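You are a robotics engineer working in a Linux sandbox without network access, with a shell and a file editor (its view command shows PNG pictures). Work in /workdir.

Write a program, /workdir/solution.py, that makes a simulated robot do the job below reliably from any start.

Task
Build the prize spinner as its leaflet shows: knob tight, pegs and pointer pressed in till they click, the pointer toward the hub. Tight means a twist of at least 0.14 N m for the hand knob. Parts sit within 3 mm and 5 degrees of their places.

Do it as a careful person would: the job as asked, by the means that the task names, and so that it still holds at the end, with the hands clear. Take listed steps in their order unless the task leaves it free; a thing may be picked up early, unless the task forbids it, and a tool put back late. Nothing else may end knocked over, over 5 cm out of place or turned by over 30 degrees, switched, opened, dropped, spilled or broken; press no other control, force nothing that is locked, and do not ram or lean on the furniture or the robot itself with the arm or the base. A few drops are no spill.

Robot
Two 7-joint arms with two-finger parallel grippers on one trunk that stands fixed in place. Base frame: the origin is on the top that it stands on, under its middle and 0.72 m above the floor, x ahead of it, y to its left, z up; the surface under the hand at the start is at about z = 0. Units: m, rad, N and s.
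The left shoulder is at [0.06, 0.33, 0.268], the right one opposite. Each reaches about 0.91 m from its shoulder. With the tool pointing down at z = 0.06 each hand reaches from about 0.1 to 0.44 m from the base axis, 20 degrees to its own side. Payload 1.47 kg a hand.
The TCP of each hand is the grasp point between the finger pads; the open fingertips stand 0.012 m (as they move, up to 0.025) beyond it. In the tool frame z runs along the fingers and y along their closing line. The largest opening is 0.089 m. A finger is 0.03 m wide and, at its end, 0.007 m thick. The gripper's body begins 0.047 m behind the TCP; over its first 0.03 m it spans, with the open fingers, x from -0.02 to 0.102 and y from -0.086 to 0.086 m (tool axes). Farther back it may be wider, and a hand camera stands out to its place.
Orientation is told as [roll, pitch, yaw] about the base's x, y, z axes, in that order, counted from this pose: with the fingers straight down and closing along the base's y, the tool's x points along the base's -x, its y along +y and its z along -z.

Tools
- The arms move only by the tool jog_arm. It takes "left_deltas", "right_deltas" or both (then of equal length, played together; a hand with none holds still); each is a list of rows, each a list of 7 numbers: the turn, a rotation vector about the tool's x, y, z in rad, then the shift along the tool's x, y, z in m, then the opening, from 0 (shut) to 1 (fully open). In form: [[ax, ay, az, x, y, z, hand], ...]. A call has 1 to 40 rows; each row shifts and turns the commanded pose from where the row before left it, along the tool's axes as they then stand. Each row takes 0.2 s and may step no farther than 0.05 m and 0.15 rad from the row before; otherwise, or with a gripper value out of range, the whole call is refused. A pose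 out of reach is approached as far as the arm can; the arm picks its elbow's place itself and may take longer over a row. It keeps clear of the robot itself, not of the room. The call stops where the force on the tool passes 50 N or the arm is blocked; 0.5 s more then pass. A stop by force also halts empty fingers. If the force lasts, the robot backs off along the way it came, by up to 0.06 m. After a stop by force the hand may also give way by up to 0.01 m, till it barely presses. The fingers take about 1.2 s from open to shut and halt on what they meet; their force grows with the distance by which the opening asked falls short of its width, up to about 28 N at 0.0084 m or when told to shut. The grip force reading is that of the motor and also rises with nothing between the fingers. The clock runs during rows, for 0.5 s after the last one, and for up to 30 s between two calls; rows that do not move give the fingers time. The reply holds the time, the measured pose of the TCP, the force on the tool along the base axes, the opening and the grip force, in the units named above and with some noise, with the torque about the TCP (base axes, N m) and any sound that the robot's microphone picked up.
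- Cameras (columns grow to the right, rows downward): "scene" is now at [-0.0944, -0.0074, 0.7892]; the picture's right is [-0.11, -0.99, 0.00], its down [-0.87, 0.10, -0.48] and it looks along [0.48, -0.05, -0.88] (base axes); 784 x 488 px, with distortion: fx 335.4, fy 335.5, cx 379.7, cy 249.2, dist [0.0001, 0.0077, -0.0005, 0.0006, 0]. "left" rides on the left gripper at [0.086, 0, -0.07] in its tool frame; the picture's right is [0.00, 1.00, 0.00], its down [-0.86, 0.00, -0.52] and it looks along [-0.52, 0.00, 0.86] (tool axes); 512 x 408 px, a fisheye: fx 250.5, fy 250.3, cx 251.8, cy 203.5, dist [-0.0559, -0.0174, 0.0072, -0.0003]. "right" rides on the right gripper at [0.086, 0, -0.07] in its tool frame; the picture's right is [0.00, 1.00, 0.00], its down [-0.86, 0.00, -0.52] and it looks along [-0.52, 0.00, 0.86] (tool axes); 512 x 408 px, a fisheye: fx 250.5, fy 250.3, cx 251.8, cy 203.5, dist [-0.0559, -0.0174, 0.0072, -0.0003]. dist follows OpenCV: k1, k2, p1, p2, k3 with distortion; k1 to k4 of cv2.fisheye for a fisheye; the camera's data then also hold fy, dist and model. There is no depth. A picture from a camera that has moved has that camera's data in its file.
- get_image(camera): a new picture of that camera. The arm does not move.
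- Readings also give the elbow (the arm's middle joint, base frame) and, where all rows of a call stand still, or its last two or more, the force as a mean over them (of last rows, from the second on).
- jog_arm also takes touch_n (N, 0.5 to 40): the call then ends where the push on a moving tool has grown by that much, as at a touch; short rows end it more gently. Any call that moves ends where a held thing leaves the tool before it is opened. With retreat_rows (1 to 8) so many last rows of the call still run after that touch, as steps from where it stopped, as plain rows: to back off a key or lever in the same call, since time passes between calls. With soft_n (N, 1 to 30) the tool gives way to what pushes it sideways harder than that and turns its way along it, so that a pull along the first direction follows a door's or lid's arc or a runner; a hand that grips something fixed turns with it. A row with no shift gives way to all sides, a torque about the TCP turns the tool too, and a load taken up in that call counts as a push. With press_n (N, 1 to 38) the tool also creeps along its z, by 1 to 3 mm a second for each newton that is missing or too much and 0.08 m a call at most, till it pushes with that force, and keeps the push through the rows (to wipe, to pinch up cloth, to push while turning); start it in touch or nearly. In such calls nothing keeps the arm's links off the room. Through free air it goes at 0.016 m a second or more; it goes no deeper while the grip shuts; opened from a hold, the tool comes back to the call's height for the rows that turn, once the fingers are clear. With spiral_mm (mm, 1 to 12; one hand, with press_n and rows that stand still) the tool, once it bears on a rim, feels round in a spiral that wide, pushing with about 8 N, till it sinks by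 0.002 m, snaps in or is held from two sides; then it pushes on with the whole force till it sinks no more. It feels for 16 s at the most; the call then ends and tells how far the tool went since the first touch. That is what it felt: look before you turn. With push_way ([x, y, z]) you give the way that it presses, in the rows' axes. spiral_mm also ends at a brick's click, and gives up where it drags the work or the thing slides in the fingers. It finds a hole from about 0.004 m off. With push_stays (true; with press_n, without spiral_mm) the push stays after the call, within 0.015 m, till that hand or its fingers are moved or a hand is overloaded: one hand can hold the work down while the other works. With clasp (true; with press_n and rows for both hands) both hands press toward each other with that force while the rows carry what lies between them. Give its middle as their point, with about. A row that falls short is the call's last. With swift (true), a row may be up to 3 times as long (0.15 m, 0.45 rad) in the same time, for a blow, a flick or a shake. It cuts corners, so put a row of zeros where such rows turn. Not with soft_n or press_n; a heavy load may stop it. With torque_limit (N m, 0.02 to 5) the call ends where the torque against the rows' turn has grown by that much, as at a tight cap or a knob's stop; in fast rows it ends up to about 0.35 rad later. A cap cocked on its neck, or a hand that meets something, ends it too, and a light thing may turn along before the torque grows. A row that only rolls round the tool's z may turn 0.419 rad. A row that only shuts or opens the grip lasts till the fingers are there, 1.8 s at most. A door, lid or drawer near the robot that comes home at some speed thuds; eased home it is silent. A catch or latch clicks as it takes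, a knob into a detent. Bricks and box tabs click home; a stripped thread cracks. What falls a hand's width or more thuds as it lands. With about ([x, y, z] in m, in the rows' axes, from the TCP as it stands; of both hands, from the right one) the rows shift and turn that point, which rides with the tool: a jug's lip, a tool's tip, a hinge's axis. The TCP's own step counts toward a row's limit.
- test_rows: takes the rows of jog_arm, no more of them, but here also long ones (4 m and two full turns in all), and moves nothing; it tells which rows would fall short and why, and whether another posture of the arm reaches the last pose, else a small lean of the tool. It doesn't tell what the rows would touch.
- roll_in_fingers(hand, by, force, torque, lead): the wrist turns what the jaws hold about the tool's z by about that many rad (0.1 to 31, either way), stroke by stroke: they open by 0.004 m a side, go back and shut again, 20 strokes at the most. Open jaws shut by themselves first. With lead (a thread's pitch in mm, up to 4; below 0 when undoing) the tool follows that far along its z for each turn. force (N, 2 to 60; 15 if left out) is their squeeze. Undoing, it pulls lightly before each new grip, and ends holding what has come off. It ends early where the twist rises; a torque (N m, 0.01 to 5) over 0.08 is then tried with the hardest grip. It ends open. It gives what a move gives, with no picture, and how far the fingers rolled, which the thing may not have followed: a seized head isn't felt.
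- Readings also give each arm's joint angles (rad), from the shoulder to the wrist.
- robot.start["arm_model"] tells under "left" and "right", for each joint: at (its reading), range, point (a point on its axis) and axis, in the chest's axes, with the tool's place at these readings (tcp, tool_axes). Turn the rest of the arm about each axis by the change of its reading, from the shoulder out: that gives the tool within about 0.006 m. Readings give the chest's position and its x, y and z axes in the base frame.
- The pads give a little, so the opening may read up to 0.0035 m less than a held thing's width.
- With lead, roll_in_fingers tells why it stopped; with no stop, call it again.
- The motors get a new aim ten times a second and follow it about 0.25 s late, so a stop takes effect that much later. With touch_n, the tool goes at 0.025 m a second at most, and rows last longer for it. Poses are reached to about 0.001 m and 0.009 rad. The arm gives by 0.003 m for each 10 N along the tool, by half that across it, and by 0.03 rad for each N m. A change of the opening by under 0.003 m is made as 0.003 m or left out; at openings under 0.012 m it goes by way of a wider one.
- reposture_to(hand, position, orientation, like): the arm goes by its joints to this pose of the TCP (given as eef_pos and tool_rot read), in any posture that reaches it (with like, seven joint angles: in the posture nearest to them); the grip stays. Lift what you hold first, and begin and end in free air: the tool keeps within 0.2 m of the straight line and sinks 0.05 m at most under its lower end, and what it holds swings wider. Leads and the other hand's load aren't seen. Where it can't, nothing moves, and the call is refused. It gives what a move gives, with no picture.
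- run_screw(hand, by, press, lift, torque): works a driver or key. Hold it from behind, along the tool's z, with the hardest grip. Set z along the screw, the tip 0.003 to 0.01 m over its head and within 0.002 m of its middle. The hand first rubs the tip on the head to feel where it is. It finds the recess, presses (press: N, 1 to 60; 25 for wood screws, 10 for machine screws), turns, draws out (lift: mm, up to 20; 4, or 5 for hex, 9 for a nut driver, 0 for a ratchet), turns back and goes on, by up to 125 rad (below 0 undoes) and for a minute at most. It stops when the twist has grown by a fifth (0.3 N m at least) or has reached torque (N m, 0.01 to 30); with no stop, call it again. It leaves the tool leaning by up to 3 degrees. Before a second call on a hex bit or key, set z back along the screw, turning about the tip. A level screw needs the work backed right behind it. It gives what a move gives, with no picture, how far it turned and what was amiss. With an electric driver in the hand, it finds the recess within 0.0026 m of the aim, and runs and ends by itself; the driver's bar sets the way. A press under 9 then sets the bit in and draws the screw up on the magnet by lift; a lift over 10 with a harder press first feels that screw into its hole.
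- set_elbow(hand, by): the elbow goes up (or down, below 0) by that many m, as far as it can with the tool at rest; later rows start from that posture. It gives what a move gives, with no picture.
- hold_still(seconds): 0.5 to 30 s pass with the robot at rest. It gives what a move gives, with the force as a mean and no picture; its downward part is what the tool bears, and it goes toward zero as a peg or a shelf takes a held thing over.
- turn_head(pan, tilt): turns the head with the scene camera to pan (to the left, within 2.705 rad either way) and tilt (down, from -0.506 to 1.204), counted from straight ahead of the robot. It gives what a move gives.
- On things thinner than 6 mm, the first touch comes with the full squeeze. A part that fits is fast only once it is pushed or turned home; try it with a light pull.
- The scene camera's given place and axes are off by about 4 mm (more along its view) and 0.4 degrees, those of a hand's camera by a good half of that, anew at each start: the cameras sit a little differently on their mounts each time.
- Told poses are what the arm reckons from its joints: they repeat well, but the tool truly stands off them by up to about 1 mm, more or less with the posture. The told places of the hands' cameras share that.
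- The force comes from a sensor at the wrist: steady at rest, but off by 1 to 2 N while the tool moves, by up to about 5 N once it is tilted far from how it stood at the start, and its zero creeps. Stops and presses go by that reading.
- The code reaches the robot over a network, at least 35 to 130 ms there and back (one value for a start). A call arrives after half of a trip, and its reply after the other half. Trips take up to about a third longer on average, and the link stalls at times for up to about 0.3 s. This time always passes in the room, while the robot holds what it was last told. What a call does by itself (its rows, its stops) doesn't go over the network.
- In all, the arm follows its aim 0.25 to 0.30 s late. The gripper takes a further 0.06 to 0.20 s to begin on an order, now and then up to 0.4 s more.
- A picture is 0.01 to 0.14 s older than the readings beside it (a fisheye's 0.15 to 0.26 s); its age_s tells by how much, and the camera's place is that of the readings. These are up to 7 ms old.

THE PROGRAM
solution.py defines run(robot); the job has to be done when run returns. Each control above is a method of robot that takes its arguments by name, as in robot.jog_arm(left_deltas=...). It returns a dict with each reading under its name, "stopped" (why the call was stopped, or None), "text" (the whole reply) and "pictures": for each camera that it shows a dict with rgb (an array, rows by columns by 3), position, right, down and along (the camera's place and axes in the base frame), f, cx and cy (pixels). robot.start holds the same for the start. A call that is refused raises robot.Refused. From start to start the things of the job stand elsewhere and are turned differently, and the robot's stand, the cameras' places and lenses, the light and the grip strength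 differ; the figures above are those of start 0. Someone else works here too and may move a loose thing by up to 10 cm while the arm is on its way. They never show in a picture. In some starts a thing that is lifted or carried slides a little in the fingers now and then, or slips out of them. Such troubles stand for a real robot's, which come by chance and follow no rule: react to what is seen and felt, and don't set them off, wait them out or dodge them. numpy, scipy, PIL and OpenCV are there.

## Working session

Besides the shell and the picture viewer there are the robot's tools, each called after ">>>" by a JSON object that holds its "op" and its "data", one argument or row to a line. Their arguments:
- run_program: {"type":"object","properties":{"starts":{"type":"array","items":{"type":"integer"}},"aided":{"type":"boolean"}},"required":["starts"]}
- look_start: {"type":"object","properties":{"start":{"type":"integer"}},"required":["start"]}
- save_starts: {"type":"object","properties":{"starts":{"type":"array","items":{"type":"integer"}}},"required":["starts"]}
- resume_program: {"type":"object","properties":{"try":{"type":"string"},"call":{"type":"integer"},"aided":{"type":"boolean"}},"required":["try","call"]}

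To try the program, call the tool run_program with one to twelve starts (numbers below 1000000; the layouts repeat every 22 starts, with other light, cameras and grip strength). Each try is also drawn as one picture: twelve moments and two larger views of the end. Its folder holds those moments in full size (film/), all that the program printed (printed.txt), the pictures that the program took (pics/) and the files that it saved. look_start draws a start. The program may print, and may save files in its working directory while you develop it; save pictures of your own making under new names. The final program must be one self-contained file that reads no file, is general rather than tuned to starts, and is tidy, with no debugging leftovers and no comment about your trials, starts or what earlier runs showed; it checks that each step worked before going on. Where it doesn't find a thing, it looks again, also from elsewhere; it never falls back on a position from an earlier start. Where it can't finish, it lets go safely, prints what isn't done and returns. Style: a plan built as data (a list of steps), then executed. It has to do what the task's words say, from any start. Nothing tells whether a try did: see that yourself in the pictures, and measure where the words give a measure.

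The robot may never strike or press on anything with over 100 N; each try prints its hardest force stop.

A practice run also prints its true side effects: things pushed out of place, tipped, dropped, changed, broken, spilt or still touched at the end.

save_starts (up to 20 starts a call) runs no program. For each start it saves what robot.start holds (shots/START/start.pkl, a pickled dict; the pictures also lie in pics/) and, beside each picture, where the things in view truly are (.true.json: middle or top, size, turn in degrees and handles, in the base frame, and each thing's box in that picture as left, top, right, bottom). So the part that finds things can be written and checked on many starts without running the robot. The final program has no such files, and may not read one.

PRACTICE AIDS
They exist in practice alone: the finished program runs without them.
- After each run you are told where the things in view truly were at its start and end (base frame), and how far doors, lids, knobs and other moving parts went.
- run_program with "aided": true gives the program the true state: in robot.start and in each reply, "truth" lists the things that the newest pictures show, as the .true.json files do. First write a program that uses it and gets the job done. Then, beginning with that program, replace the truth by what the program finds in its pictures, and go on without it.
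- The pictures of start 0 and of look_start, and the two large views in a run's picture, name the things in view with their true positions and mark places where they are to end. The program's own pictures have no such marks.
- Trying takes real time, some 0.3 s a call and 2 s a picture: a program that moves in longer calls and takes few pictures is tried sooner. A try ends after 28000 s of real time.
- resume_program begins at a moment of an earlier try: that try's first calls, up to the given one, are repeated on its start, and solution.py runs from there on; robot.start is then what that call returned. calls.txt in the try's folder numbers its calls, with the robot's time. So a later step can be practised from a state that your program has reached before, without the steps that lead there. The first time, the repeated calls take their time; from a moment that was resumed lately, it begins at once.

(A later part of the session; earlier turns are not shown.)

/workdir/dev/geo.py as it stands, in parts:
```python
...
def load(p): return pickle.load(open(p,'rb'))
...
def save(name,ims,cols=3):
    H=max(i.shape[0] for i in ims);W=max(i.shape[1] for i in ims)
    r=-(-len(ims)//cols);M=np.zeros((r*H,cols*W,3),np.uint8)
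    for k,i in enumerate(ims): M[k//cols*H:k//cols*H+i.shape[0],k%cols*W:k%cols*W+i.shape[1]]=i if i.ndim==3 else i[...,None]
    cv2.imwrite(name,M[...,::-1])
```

```bash
cd /workdir && cat dev/off.py; cat dev/x11.py; python3 - <<'E'
import pickle, glob, numpy as np
from PIL import Image
ims=[]
for n in (61,62,63,64,65,66):
    f=glob.glob(f'runs/062_start208/look{n:03d}_*.pkl')[0]; p=pickle.load(open(f,'rb'))[0]; ims.append(p['rgb'])
Image.fromarray(np.vstack([np.hstack(ims[:3]),np.hstack(ims[3:])])).save('/tmp/a.png')
E
```

```text
import sys,glob,pickle,re
sys.path.insert(0,'/workdir/dev')
for f in sorted(glob.glob('/workdir/src/[a-c]*.py')): exec(open(f).read())
from geo import save
np.set_printoptions(precision=2,suppress=True,linewidth=220)
def loadview(path,mount=np.zeros(6)):
    p,r,tr=pickle.load(open(path,'rb')); side='left' if 'left' in path.split('/')[-1] else 'right'
    tool=Pose(np.array(r[side+'_eef_pos']),Rotation.from_euler('xyz',r[side+'_tool_rot']).as_matrix()@TOOL_DOWN)
    v=View(p,tool,mount); v.blinds.append((finger_shape(r[side+'_width']),tool)); v.truth=tr; v.side=side; v.reply=r; return v
def look(run,n,mount=np.zeros(6)): return loadview(glob.glob(f'/workdir/runs/{run}/look{n:03d}_*.pkl')[0],mount)
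def oldview(path,side,width,mount=np.zeros(6)):
    p,r=pickle.load(open(path,'rb'))
    A=np.array([[0,1,0],[-.857,0,-.515],[-.515,0,.857]]).T
    u,_,vt=np.linalg.svd(np.array([p['right'],p['down'],p['along']]).T); R=(u@vt)@A.T
    tool=Pose(np.array(p['position'])-R@[.086,0,-.07],R)
    v=View(p,tool,mount); v.blinds.append((finger_shape(width),tool)); v.truth=r.get('truth'); return v
def draw(v,items,centre=None,half=40,k=8,gamma=1.):
    im=(255*(np.clip(v.image,0,255)/255)**gamma).astype(np.uint8)
    if centre is None: c=np.array([256,204]); x0,y0=0,0; crop=im
    else:
        c=v.project(centre[None])[0].round().astype(int); x0,y0=c-half
        crop=cv2.copyMakeBorder(im,200,200,200,200,cv2.BORDER_CONSTANT)[y0+200:y0+200+2*half,x0+200:x0+200+2*half]
    crop=cv2.resize(crop,None,fx=k,fy=k,interpolation=cv2.INTER_CUBIC)
    for shape,pose,*bl in items:
        m=v.match(shape,pose,1.5,*bl)
        for p,q,w in zip(v.project(pose.place(m.points)),m.pixels,m.weights):
            a=tuple(int(t) for t in (p-[x0,y0]+.5)*k); b=tuple(int(t) for t in (q-[x0,y0]+.5)*k)
            cv2.circle(crop,a,1,(0,255,0) if w>.3 else (255,0,255),-1)
            if w>.3 and k>3: cv2.line(crop,a,b,(0,255,255),1)
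    return crop
exec(open('/workdir/dev/topdata.py').read())
import io,contextlib
C=cases()+[('039_start6',91,'peg'),('039_start6',92,'peg'),('038_start0',92,'peg')]
if sys.argv[1:]: C=[c for c in C if c[2] in sys.argv[1:]]
def quiet(f,*a):
    buf=io.StringIO()
    with contextlib.redirect_stdout(buf): r=f(*a)
    return r,buf.getvalue()
def one(c):
    run,n,name=c; shop=shopfor(run,n); v=slook(shop,run,n); t=time.time(); part=TOPPLED[PARTS[name]]
    f,txt=quiet(shop.loose,v,part,v.camera.at,.22)
    sup=[x[3] for x in eval(txt.split(part.name)[1])] if f else []
    ok=[];false=[]; T=[t for t in v.truth if t['name'].endswith(name)]; seen=set(); TT=toppled_in(v,name)
    for p,s in zip(f,sup):
        c=p.place(part.middle); d=[np.linalg.norm(np.cross(unit(np.array(t['centre'])-v.camera.at),c-v.camera.at)) for t in T]; k=int(np.argmin(d))
        if d[k]<(.014 if name!='pointer' else .03):
            if k not in seen and T[k] in TT: ok.append((s,T[k]['centre'],T[k]['tilt'],p))
            seen.add(k)
        else: false.append((s,np.round(c/MM).astype(int).tolist(),p))
    miss=[np.round(np.array(t['centre'])*1000).astype(int).tolist() for k,t in enumerate(T) if t in TT and k not in seen and v.shows(np.array([t['centre']])+UP*.006,shop.built())[0]]
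    return run,n,name,time.time()-t,ok,false,miss
if __name__=='__main__':
    from multiprocessing import Pool
    with Pool(2) as p: R=p.map(one,C,1)
    pickle.dump(R,open('/tmp/R.pkl','wb'))
    for name in PARTS:
        r=[x for x in R if x[2]==name]
        if not r: continue
        print(name,len(r),'t %.0f'%np.mean([x[3] for x in r]))
        print('  ok',np.percentile([o[0] for x in r for o in x[4]],[0,5,10,25,50,100]))
        print('  false per view %.1f'%np.mean([len(x[5]) for x in r]),sorted([(o[0],x[0][-1],x[1],o[1]) for x in r for o in x[5]],reverse=True)[:6])
        print('  miss',[(x[0][-1],x[1],m) for x in r for m in x[6]])
```

View /tmp/a.png

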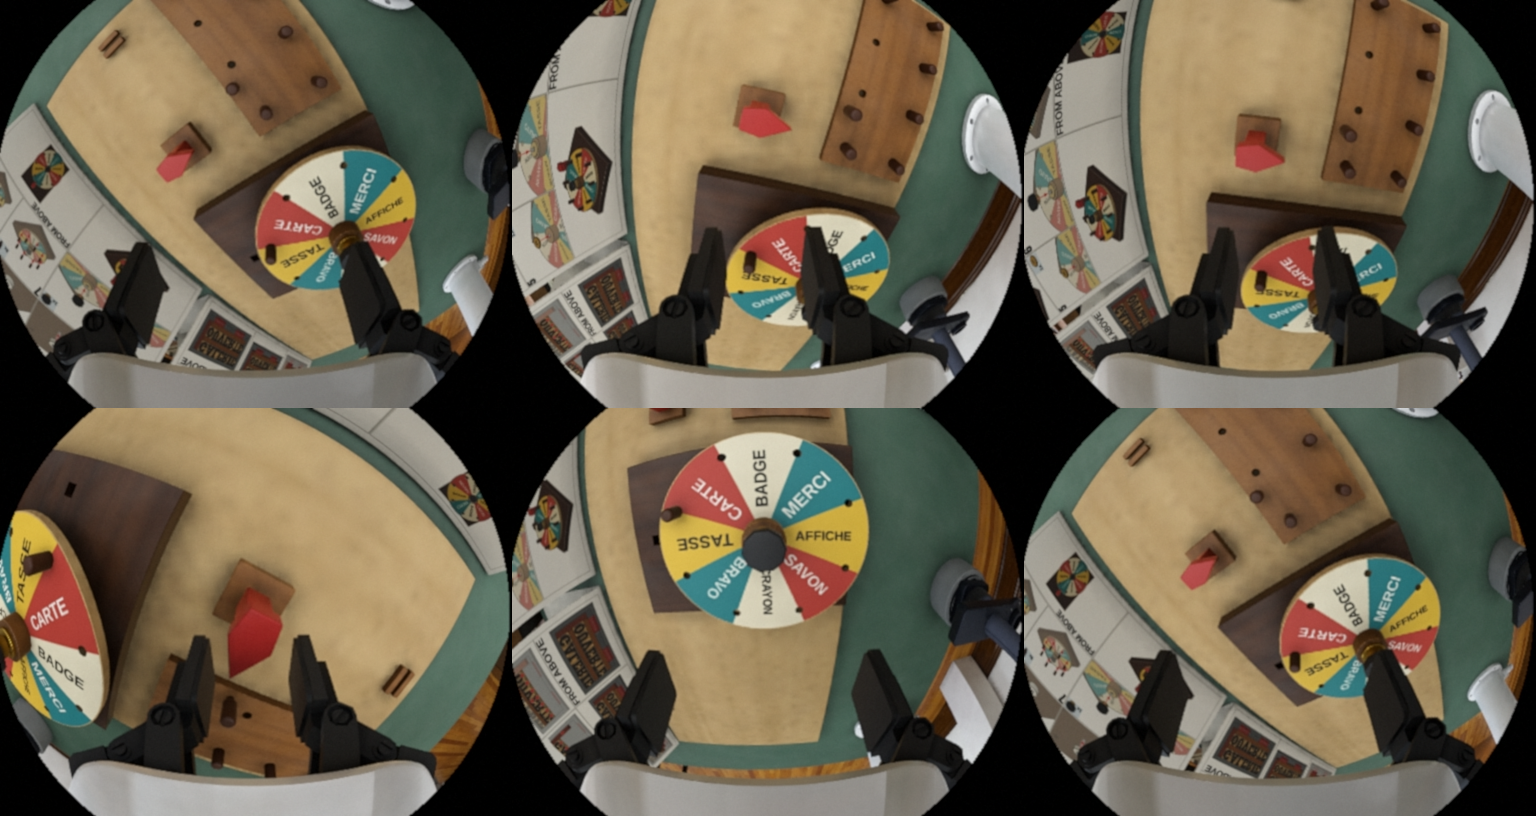

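```bash
cd /workdir && for s in 201 210 204; do echo "#### $s"; awk '/== press in the pointer/,/== have the spinner/' runs/062_start$s/printed.txt | grep -v "push z\|survey" | cut -c1-170 | awk '/tap /{n++; if(n%4!=1 && n<37) next} {print}'; done
```

```text
#### 201
== press in the pointer (call 480, look 95, t 870)
    found pointer [(366.5, -232.7, 14.0, 0.92)]
    found pointer [(366.4, -232.7, 14.0, 0.84)]
    found pointer [(366.4, -232.7, 14.0, 0.84)]
   grasp: 8 free 0
    found pointer [(366.3, -232.5, 14.0, 0.92)]
   foot [ 366.3828 -232.612    14.0675]
    found pointer [(366.3, -232.5, 14.0, 0.92)]
   grasp: 8 free 0
  gripped 0.0217 [-0.4615  0.0413 -0.7   ]
   centred by 0.8481231111434062
   follow [272.6388 -70.1779  59.89  ] yaw -1.43 tilt 0.05 sup 1.00 32
  gauge -0.21562337739173404
   hold pointer [ 3.5361 -0.3829  0.0781] [ 0.3213 -3.0195  2.2132] sup 0.79 tenon [0.0914 0.0483 0.005 ] 0.55
  socket [273.2559 -71.0437  36.8891] -0.9672431177910676 1.0 20
     tap 0 [ 0.7  0.1 -0.3] 2.5
     tap 3 [ 0.9  0.7 -0.3] 3.7
     tap 7 [ 0.1 -0.8 -0.5] 3.9
     tap 11 [ 0.6  1.3 -0.4] 4.7
     tap 15 [ 0.1 -0.7 -0.3] 3.4
     tap 19 [ 0.   2.2 -0.2] 3.0
     tap 23 [ 0.2 -0.4 -0.1] 2.7
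     tap 27 [-0.2  2.3  0.1] 2.7
     tap 31 [ 1.2  0.5 -0.3] 1.4
     tap 34 [ 2.3  1.2 -0.5] 4.3
     tap 35 [-0.8  2.9 -0.2] 4.7
press in the pointer: the pointer missed its socket
   follow [273.5999 -70.6984  59.8702] yaw -1.16 tilt 0.02 sup 0.88 122
   plinth yaw -1.20
   follow [272.4961 -69.7926  59.8906] yaw -1.97 tilt 0.04 sup 1.00 24
  gauge -0.12640391550793745
   hold pointer [-3.204  -0.314   0.0523] [-0.0824  2.5347  1.1596] sup 0.79 tenon [ 0.1291  0.0146 -0.0058] 0.77
  socket [273.5162 -70.7171  36.8891] -1.0301017745915007 1.0 28
     tap 0 [-0.1  0.4 -0.7] 2.6
     tap 1 [ 0.2  0.4 -0.6] 1.9
     tap 2 [ 0.   0.3 -0.7] 0.7
     tap 2 [ 0.2  0.1 -1.2] 3.4
     tap 3 [0.3 1.2 0.1] 4.8
     tap 4 [-0.6  0.3 -0.9] 4.3
     tap 5 [ 0.5  0.1 -0.9] 3.7
     tap 6 [-0.2  1.5 -0.2] 4.7
     tap 7 [-0.2 -0.2 -1.3] 3.7
     tap 8 [ 0.3  0.7 -0.8] 3.8
     tap 9 [-0.8  1.  -0.2] 5.4
     tap 10 [ 0.5  0.  -0.9] 1.1
     tap 10 [ 0.5 -0.1 -1.1] 2.5
     tap 11 [ 0.3  1.3 -0.1] 4.6
     tap 12 [-0.5  0.3 -0.7] 3.6
     tap 13 [ 0.5 -0.  -1. ] 3.6
     tap 14 [-1.   1.6 -0.2] 5.3
     tap 15 [-0.2 -0.5 -1.1] 1.2
     tap 15 [-0.3 -0.5 -2.9] 0.0
     tap 15 [-0.3 -0.6 -3.8] 0.2
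   ~ 597 jog_arm ['heard: snap']
== have the spinner back in its place (call 598, look 104, t 1031)
#### 210
== press in the pointer (call 637, look 114, t 1082)
    found pointer [(370.9, -232.1, 14.0, 0.93)]
    found pointer [(370.4, -232.3, 14.0, 0.84)]
    found pointer [(370.4, -232.3, 14.0, 0.84)]
   grasp: 8 free 0
    found pointer [(369.9, -233.2, 14.0, 0.86)]
   foot [ 370.6453 -232.8328   15.1717]
    found pointer [(369.9, -233.2, 14.0, 0.86)]
   grasp: 8 free 0
  gripped 0.0217 [ 0.0784  0.264  -0.1   ]
   centred by 0.13499142280687382
   follow [270.9304 -74.5347  60.9414] yaw 1.14 tilt 0.04 sup 1.00 27
  gauge -0.3064671471658814
   hold pointer [5.5557 0.4805 0.2391] [ 1.2115 -4.6524  3.7238] sup 0.75 tenon [0.2659 0.0756 0.0231] 0.52
  socket [271.7645 -74.9082  37.9405] 1.015051290493127 1.0 20
     tap 0 [ 0.1  0.1 -0.3] 2.9
     tap 4 [-0.7 -0.6 -0.2] 3.4
     tap 8 [ 1.6  0.4 -0.6] 2.3
     tap 12 [ 0.1 -0.4 -0.2] 3.3
     tap 16 [ 1.7  0.2 -0.6] 3.1
     tap 20 [ 0.8 -1.1 -0.1] 4.4
     tap 24 [ 2.5  0.5 -0.5] 3.0
     tap 28 [ 1.1 -2.4 -0.1] 3.5
     tap 32 [ 1.9  0.7 -0.4] 3.3
press in the pointer: the pointer missed its socket
   resync right [ 1.4    -1.2    -1.0202] [ 0.0001 -0.001  -0.002 ]
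   follow [271.82   -74.6244  60.9337] yaw 1.71 tilt 0.02 sup 0.88 122
   plinth yaw 1.00
   follow [272.2798 -74.5243  60.9408] yaw 1.59 tilt 0.06 sup 1.00 28
  gauge 0.1360249454271517
   hold pointer [-4.6617 -0.436   0.1537] [-0.2523  4.2269 -4.2635] sup 0.79 tenon [-0.4843 -0.0579  0.0366] 0.71
  socket [272.2614 -74.7222  37.9405] 1.0012400383325186 1.0 28
     tap 0 [ 0.3 -0.1 -0.8] 0.6
     tap 0 [ 0.4  0.1 -1.1] 1.8
     tap 1 [-0.3  0.5 -1.7] 0.1
     tap 1 [ 0.   0.3 -3. ] 0.2
     tap 1 [-0.3  0.4 -4.2] 0.1
   ~ 738 jog_arm ['heard: snap']
== have the spinner back in its place (call 739, look 123, t 1225)
#### 204
== press in the pointer (call 768, look 123, t 1189)
    found pointer [(388.6, -254.7, 14.0, 0.89)]
    found pointer [(388.8, -254.5, 14.0, 0.88)]
    found pointer [(388.8, -254.5, 14.0, 0.88)]
   grasp: 8 free 0
    found pointer [(388.0, -254.6, 14.0, 0.88)]
   foot [ 388.7151 -254.6076   14.7593]
    found pointer [(388.0, -254.6, 14.0, 0.88)]
   grasp: 8 free 0
  gripped 0.0216 [ 0.1972 -0.228  -0.4   ]
   centred by 0.014142679406636827
   follow [291.8065 -96.0238  60.2693] yaw -0.59 tilt 0.05 sup 1.00 26
  gauge -0.5048705056482639
   hold pointer [3.808  0.1085 0.0962] [ 0.4467 -2.9951  3.0367] sup 0.81 tenon [0.0224 0.0431 0.0016] 0.67
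  socket [291.0089 -96.459   37.2689] 0.2375117552590483 0.9047619104385376 21
     tap 0 [ 0.5 -0.1 -0.2] 2.6
     tap 4 [-0.1  0.  -0.2] 2.2
     tap 8 [ 1.2  0.6 -0.2] 2.2
     tap 11 [ 0.5  0.9 -0.2] 2.8
     tap 15 [ 0.2 -0.6 -0.2] 2.9
     tap 19 [-0.2  1.6 -0.2] 4.0
     tap 23 [ 0.4 -0.6 -0.2] 2.5
     tap 27 [-0.2  1.9  0.1] 3.2
     tap 31 [ 0.8 -0.1 -0.2] 2.5
     tap 35 [-1.1  2.1  0. ] 4.2
press in the pointer: the pointer missed its socket
   follow [292.0776 -95.5969  60.2469] yaw -0.54 tilt 0.04 sup 0.90 123
   plinth yaw -0.13
   follow [291.3936 -95.7213  60.2697] yaw -1.01 tilt 0.03 sup 1.00 26
  gauge 0.20541424765679883
   hold pointer [-0.7988 -0.0244  0.0001] [ 0.0346  0.3848 -0.4501] sup 0.79 tenon [-0.4579 -0.1548  0.0029] 0.61
  socket [291.5054 -95.5316  37.2689] 0.26092977363831166 1.0 28
     tap 0 [ 0.   0.2 -0.4] 2.9
     tap 1 [ 0.3  0.5 -0.4] 2.7
     tap 2 [ 0.5 -0.4 -0.2] 3.0
     tap 3 [ 0.6  0.6 -0.4] 3.2
     tap 4 [-0.2  0.1 -0.4] 3.0
     tap 5 [ 1.3  0.3 -1.2] 1.1
     tap 5 [ 1.4 -0.1 -2. ] 0.6
     tap 5 [ 1.6  0.1 -3. ] 1.3
   ~ 872 jog_arm ['heard: snap']
== have the spinner back in its place (call 873, look 132, t 1326)
```

```bash
cd /workdir && python3 - <<'E'
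import pickle, glob, numpy as np, cv2
from PIL import Image
rows=[]
for run,ns in (('201',(99,100,102,103)),('210',(118,119,121,122)),('204',(127,128,130,131))):
    ims=[]
    for n in ns:
        f=glob.glob(f'runs/062_start{run}/look{n:03d}_*.pkl')[0]; p,r,_=pickle.load(open(f,'rb')); print(run,n,r['right_eef_pos'],r['right_tool_rot'],r['right_width'])
        im=p['rgb'][130:290,192:320]; im=(255*(im/255)**.6).astype(np.uint8); ims.append(cv2.resize(im,None,fx=3,fy=3,interpolation=cv2.INTER_CUBIC))
    rows.append(np.hstack(ims))
Image.fromarray(np.vstack(rows)).save('/tmp/a.png')
E
```

```text
201 99 [0.3857, -0.0931, 0.1811] [-0.011, 0.002, -2.964] 0.0217
201 100 [0.3855, -0.0728, 0.1311] [-0.004, 0.0, -2.967] 0.0217
201 102 [0.3861, -0.0919, 0.181] [-0.01, -0.057, -3.0] 0.0217
201 103 [0.3845, -0.0716, 0.1313] [-0.007, -0.052, -3.009] 0.0217
210 118 [0.3855, -0.0923, 0.1817] [0.002, -0.007, -2.923] 0.0217
210 119 [0.3832, -0.0723, 0.1317] [0.006, -0.003, -2.925] 0.0217
210 121 [0.3848, -0.0911, 0.1817] [0.007, -0.086, -2.993] 0.0217
210 122 [0.385, -0.0707, 0.1311] [0.007, -0.089, -2.993] 0.0217
204 127 [0.4048, -0.1166, 0.1814] [-0.003, -0.002, -2.942] 0.0216
204 128 [0.4047, -0.0963, 0.131] [-0.003, -0.004, -2.942] 0.0216
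204 130 [0.4051, -0.1146, 0.1811] [-0.002, -0.054, -2.996] 0.0216
204 131 [0.4038, -0.0965, 0.1314] [-0.002, -0.054, -2.996] 0.0216
```

View /tmp/a.png

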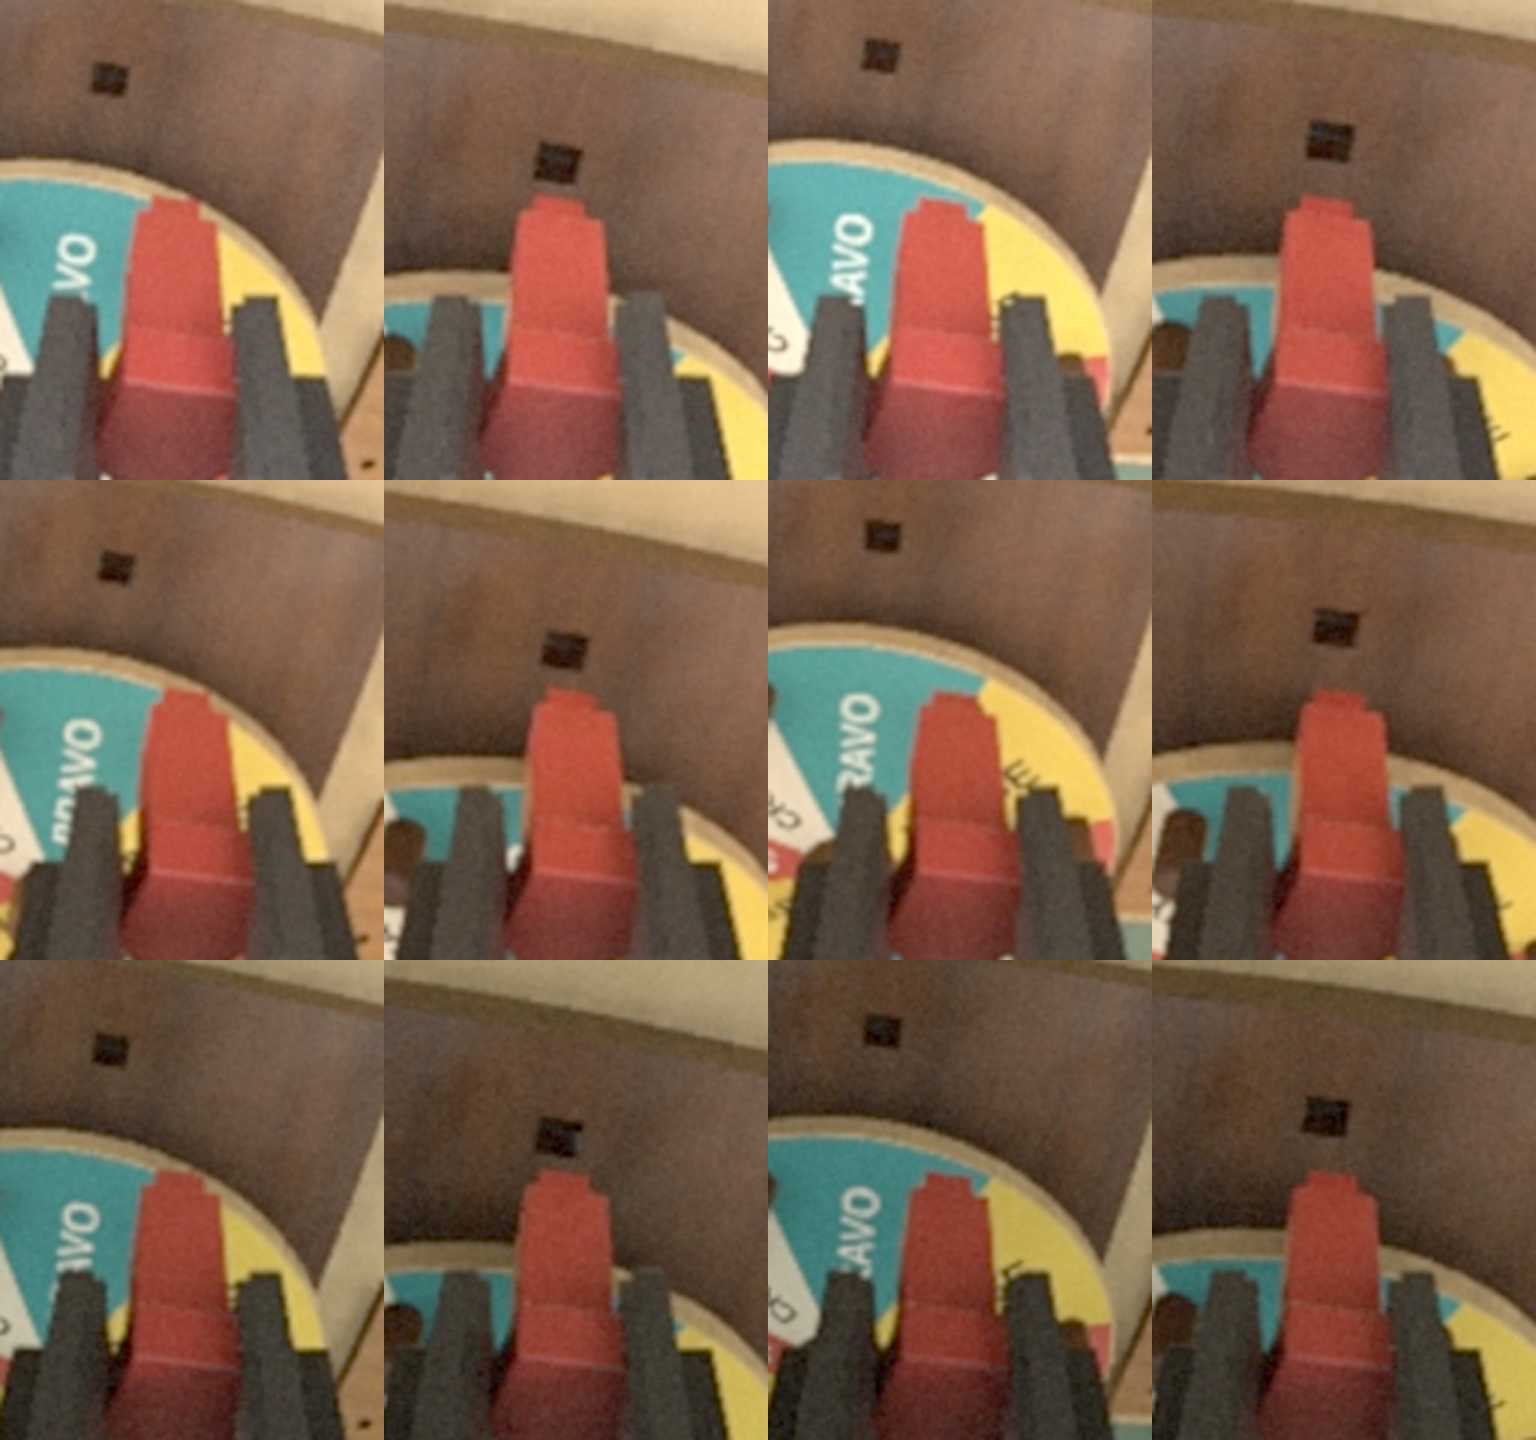

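```bash
cd /workdir && awk '/== press in peg 6/,/== turn the wheel on after peg 6/' runs/062_start204/printed.txt | grep -v "push z\|survey" | cut -c1-150 | head -120; for d in runs/062_start*; do echo $d $(awk '/== press in peg/{if(n)printf "%d ",n; n=0} /  try /{n++} END{print n}' $d/printed.txt); done
```

```text
== press in peg 6 (call 395, look 72, t 693)
    found peg [(299.4, -413.4, 14.0, 1.0)]
    found peg [(238.9, -414.0, 14.0, 1.0), (299.4, -413.4, 14.0, 1.0)]
   grasp: 36 free 0
    found peg [(300.2, -413.5, 14.0, 1.0)]
   foot [ 299.275  -413.7857   15.7913]
    found peg [(300.2, -413.5, 14.0, 1.0)]
   grasp: 36 free 0
  gripped 0.0116 [-0.0066 -0.2559 -0.6073]
   centred by 0.13198295608374266
   hold peg [ 0.0992 -0.      0.0202] [ 0.     -0.0549  0.    ] sup 0.80 44 tw 0.12
   follow [290.9608 -95.1464  60.3229] yaw -134.74 tilt 0.09 sup 0.95 48
   rim [ 0.0761 -0.1678  0.0125] sup 1.00 24
  try 0 aim 0.17 at 0.04 out -1.17 F 1.7
   slope 0.13
   hold peg [-0.0825  0.     -0.0169] [ 0.     -0.2586 -0.    ] sup 0.78 44 tw 0.04
   follow [290.7037 -94.8342  60.3021] yaw -134.30 tilt 0.09 sup 0.92 49
   rim [ 0.0014 -0.1705 -0.0006] sup 1.00 24
  try 1 aim -0.02 at 0.46 out 0.90 F 2.7
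   slope 0.08
   hold peg [ 0.0903 -0.      0.0189] [-0.      0.4702 -0.    ] sup 0.75 44 tw -0.13
   follow [290.7272 -94.9062  60.3018] yaw -135.69 tilt 0.11 sup 0.94 49
   rim [-0.0522 -0.205  -0.0102] sup 1.00 24
  try 2 aim 0.20 at 0.29 out 0.35 F 3.4
   slope -0.10
   hold peg [ 0.5027 -0.0002  0.1011] [-0.      1.4549 -0.    ] sup 0.84 44 tw -0.18
   follow [290.8684 -94.8629  60.3004] yaw -134.15 tilt 0.07 sup 0.95 50
   rim [ 0.0054 -0.1083  0.0007] sup 1.00 24
  try 3 aim 0.43 at 0.51 out 0.30 F 2.7
   slope 0.07
   hold peg [-0.0264  0.     -0.0046] [-0.      0.1539 -0.    ] sup 0.70 44 tw -0.10
   follow [290.7026 -94.5324  60.3135] yaw -138.54 tilt 0.10 sup 0.82 56
   rim [ 0.0828 -0.2154  0.01  ] sup 1.00 23
  try 4 aim -0.32 at 0.04 out -1.18 F 1.8
   slope 0.05
   hold peg [ 0.5898 -0.0001  0.1015] [-0.      1.9283 -0.    ] sup 0.82 45 tw -0.32
   follow [290.7764 -95.1079  60.2905] yaw -138.71 tilt 0.09 sup 0.94 50
   rim [-0.0018 -0.1339 -0.0009] sup 1.00 24
  try 5 aim 0.64 at 0.30 out -0.00 F 0.8
   slope 0.07
   hold peg [ 0.253  -0.      0.0348] [-0.     1.074  0.   ] sup 0.80 46 tw -0.26
   follow [290.6732 -94.7879  60.2731] yaw -136.49 tilt 0.09 sup 0.88 50
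   rim [-0.0037 -0.1888 -0.0013] sup 1.00 24
  try 6 aim 0.01 at 0.01 out -0.76 F 1.6
   slope 0.16
   hold peg [ 0.4107 -0.      0.0487] [-0.      1.4044 -0.    ] sup 0.68 49 tw -0.26
   follow [290.974  -95.414   60.2715] yaw -136.65 tilt 0.07 sup 0.91 50
   rim [-0.1031 -0.2055 -0.0089] sup 1.00 24
  try 7 aim -0.14 at -0.36 out -0.20 F 2.2
   slope 0.07
   hold peg [0.1433 0.     0.0134] [-0.      0.3378 -0.    ] sup 0.76 49 tw -0.02
   follow [290.8008 -94.852   60.3023] yaw -133.57 tilt 0.12 sup 0.94 52
   rim [ 0.0011 -0.1425 -0.0009] sup 1.00 24
  try 8 aim 0.83 at 0.79 out 0.84 F 2.7
   slope 0.05
   hold peg [0.116  0.     0.0102] [-0.      0.5587  0.    ] sup 0.76 49 tw -0.15
   follow [290.6385 -94.8184  60.2986] yaw -129.77 tilt 0.08 sup 0.97 58
   rim [ 0.0109 -0.1723  0.0003] sup 1.00 24
  try 9 aim -0.53 at -0.31 out -0.63 F 2.2
   slope 0.18
   hold peg [-0.1665 -0.     -0.013 ] [ 0.     -0.6855 -0.    ] sup 0.72 49 tw 0.16
   follow [290.5509 -95.0214  60.2882] yaw -130.40 tilt 0.09 sup 0.92 49
   rim [ 0.076  -0.1074  0.0022] sup 1.00 24
  try 10 aim 0.50 at 0.36 out -0.00 F 2.4
   slope 0.08
   hold peg [0.1815 0.     0.0163] [-0.      1.3767  0.    ] sup 0.69 48 tw -0.47
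   follow [290.965  -95.0378  60.2951] yaw -135.32 tilt 0.15 sup 0.78 68
   rim [ 0.0145 -0.0892  0.0005] sup 1.00 24
  try 11 aim 0.42 at -0.02 out 0.81 F 0.6
   slope 0.11
   hold peg [0.1203 0.     0.0079] [-0.      0.0586  0.    ] sup 0.81 48 tw 0.09
   follow [290.4282 -95.2042  60.2838] yaw -132.56 tilt 0.08 sup 0.95 59
   rim [ 0.0083 -0.1782 -0.0009] sup 1.00 24
  try 12 aim -0.58 at -1.12 out 0.49 F 2.2
   slope 0.08
   hold peg [-0.0214 -0.     -0.0014] [ 0.     -0.1511  0.    ] sup 0.78 48 tw 0.05
   follow [290.825  -94.7439  60.2965] yaw -136.92 tilt 0.14 sup 0.83 64
   rim [ 0.0365 -0.087   0.0007] sup 1.00 24
  try 13 aim 1.05 at 1.07 out 0.58 F 1.9
   slope 0.07
   hold peg [0.0168 0.     0.0011] [-0.      0.1039 -0.    ] sup 0.78 48 tw -0.03
   follow [290.2922 -94.7851  60.2853] yaw -131.78 tilt 0.07 sup 0.91 64
   rim [ 0.0042 -0.0707 -0.0001] sup 1.00 24
  try 14 aim -0.37 at 0.02 out -0.45 F 1.5
   slope 0.14
   hold peg [-0.6822 -0.0001 -0.0448] [ 0.     -1.7664  0.    ] sup 0.78 48 tw 0.16
   follow [290.5899 -95.3043  60.324 ] yaw -132.07 tilt 0.11 sup 0.89 51
   rim [ 0.1477 -0.2578  0.0022] sup 1.00 24
  try 15 aim 0.04 at 0.07 out -0.16 F 0.5
   slope 0.09
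press in peg 6: the peg does not find its hole
   follow [291.4839 -95.2394  60.2424] yaw -133.32 tilt 0.04 sup 0.91 156
   plinth yaw -0.10
   hold peg [0.1676 0.     0.0162] [-0.     0.791  0.   ] sup 0.74 48 tw -0.21
   follow [290.7909 -94.5971  60.3253] yaw -133.37 tilt 0.13 sup 0.98 48
   rim [ 0.0231 -0.1822  0.0007] sup 1.00 24
  try 0 aim 0.17 at 0.66 out 0.27 F 1.7
   slope 0.07
   hold peg [0.1801 0.     0.0149] [-0.      0.3427 -0.    ] sup 0.67 48 tw 0.02
   follow [291.0289 -94.733   60.2857] yaw -136.29 tilt 0.10 sup 0.85 59
   rim [ 0.0408 -0.1392  0.0019] sup 1.00 24
  try 1 aim -0.02 at 0.20 out 0.37 F 1.9
   slope 0.05
   hold peg [-0.0529 -0.     -0.0041] [ 0.     -0.4891 -0.    ] sup 0.62 48 tw 0.18
   follow [290.7754 -95.0161  60.3069] yaw -138.13 tilt 0.10 sup 0.92 49
   rim [ 0.1007 -0.1874  0.0026] sup 1.00 24
  try 2 aim 0.20 at 0.60 out 0.46 F 2.2
   slope 0.08
   hold peg [-0.0814 -0.     -0.0069] [-0.     0.321  0.   ] sup 0.73 48 tw -0.23
   follow [290.8706 -95.0365  60.2857] yaw -139.86 tilt 0.09 sup 0.97 51
   rim [ 0.0175 -0.1407 -0.    ] sup 1.00 24
  try 3 aim 0.43 at 0.61 out 0.22 F 2.6
   slope 0.04
   hold peg [0.0451 0.     0.0036] [ 0.     -0.0561 -0.    ] sup 0.71 48 tw 0.07
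   follow [290.6427 -94.7928  60.3108] yaw -136.72 tilt 0.09 sup 0.95 55
   rim [ 0.0743 -0.107   0.0023] sup 1.00 24
  try 4 aim -0.32 at -0.65 out -0.78 F 1.5
   slope 0.08
   hold peg [-0.4121 -0.     -0.0333] [ 0.     -1.1432  0.    ] sup 0.67 48 tw 0.13
   follow [290.6314 -95.5296  60.2944] yaw -137.30 tilt 0.09 sup 0.96 48
runs/062_start200 1 1 7 1 5 5 1 1
runs/062_start201 1 1 2 2 1 3 1 1
runs/062_start202 7 2 2 1 3 3 1 1
runs/062_start203 1 2 5 4 4 1 2 2
runs/062_start204 4 3 2 2 1 23 4 3
runs/062_start205 3 3 5 3 2 1 1 1
runs/062_start206 2 2 2 4 3 2 2 4
runs/062_start207 7 1 5 7 1 1 7 1
runs/062_start208 2 1 2 2 2 5 2 1
runs/062_start209 1 1 1 2 1 1 7 2
runs/062_start210 6 1 7 7 2 1 1 1
runs/062_start211 5 5 7 1 2 2 2 2
```

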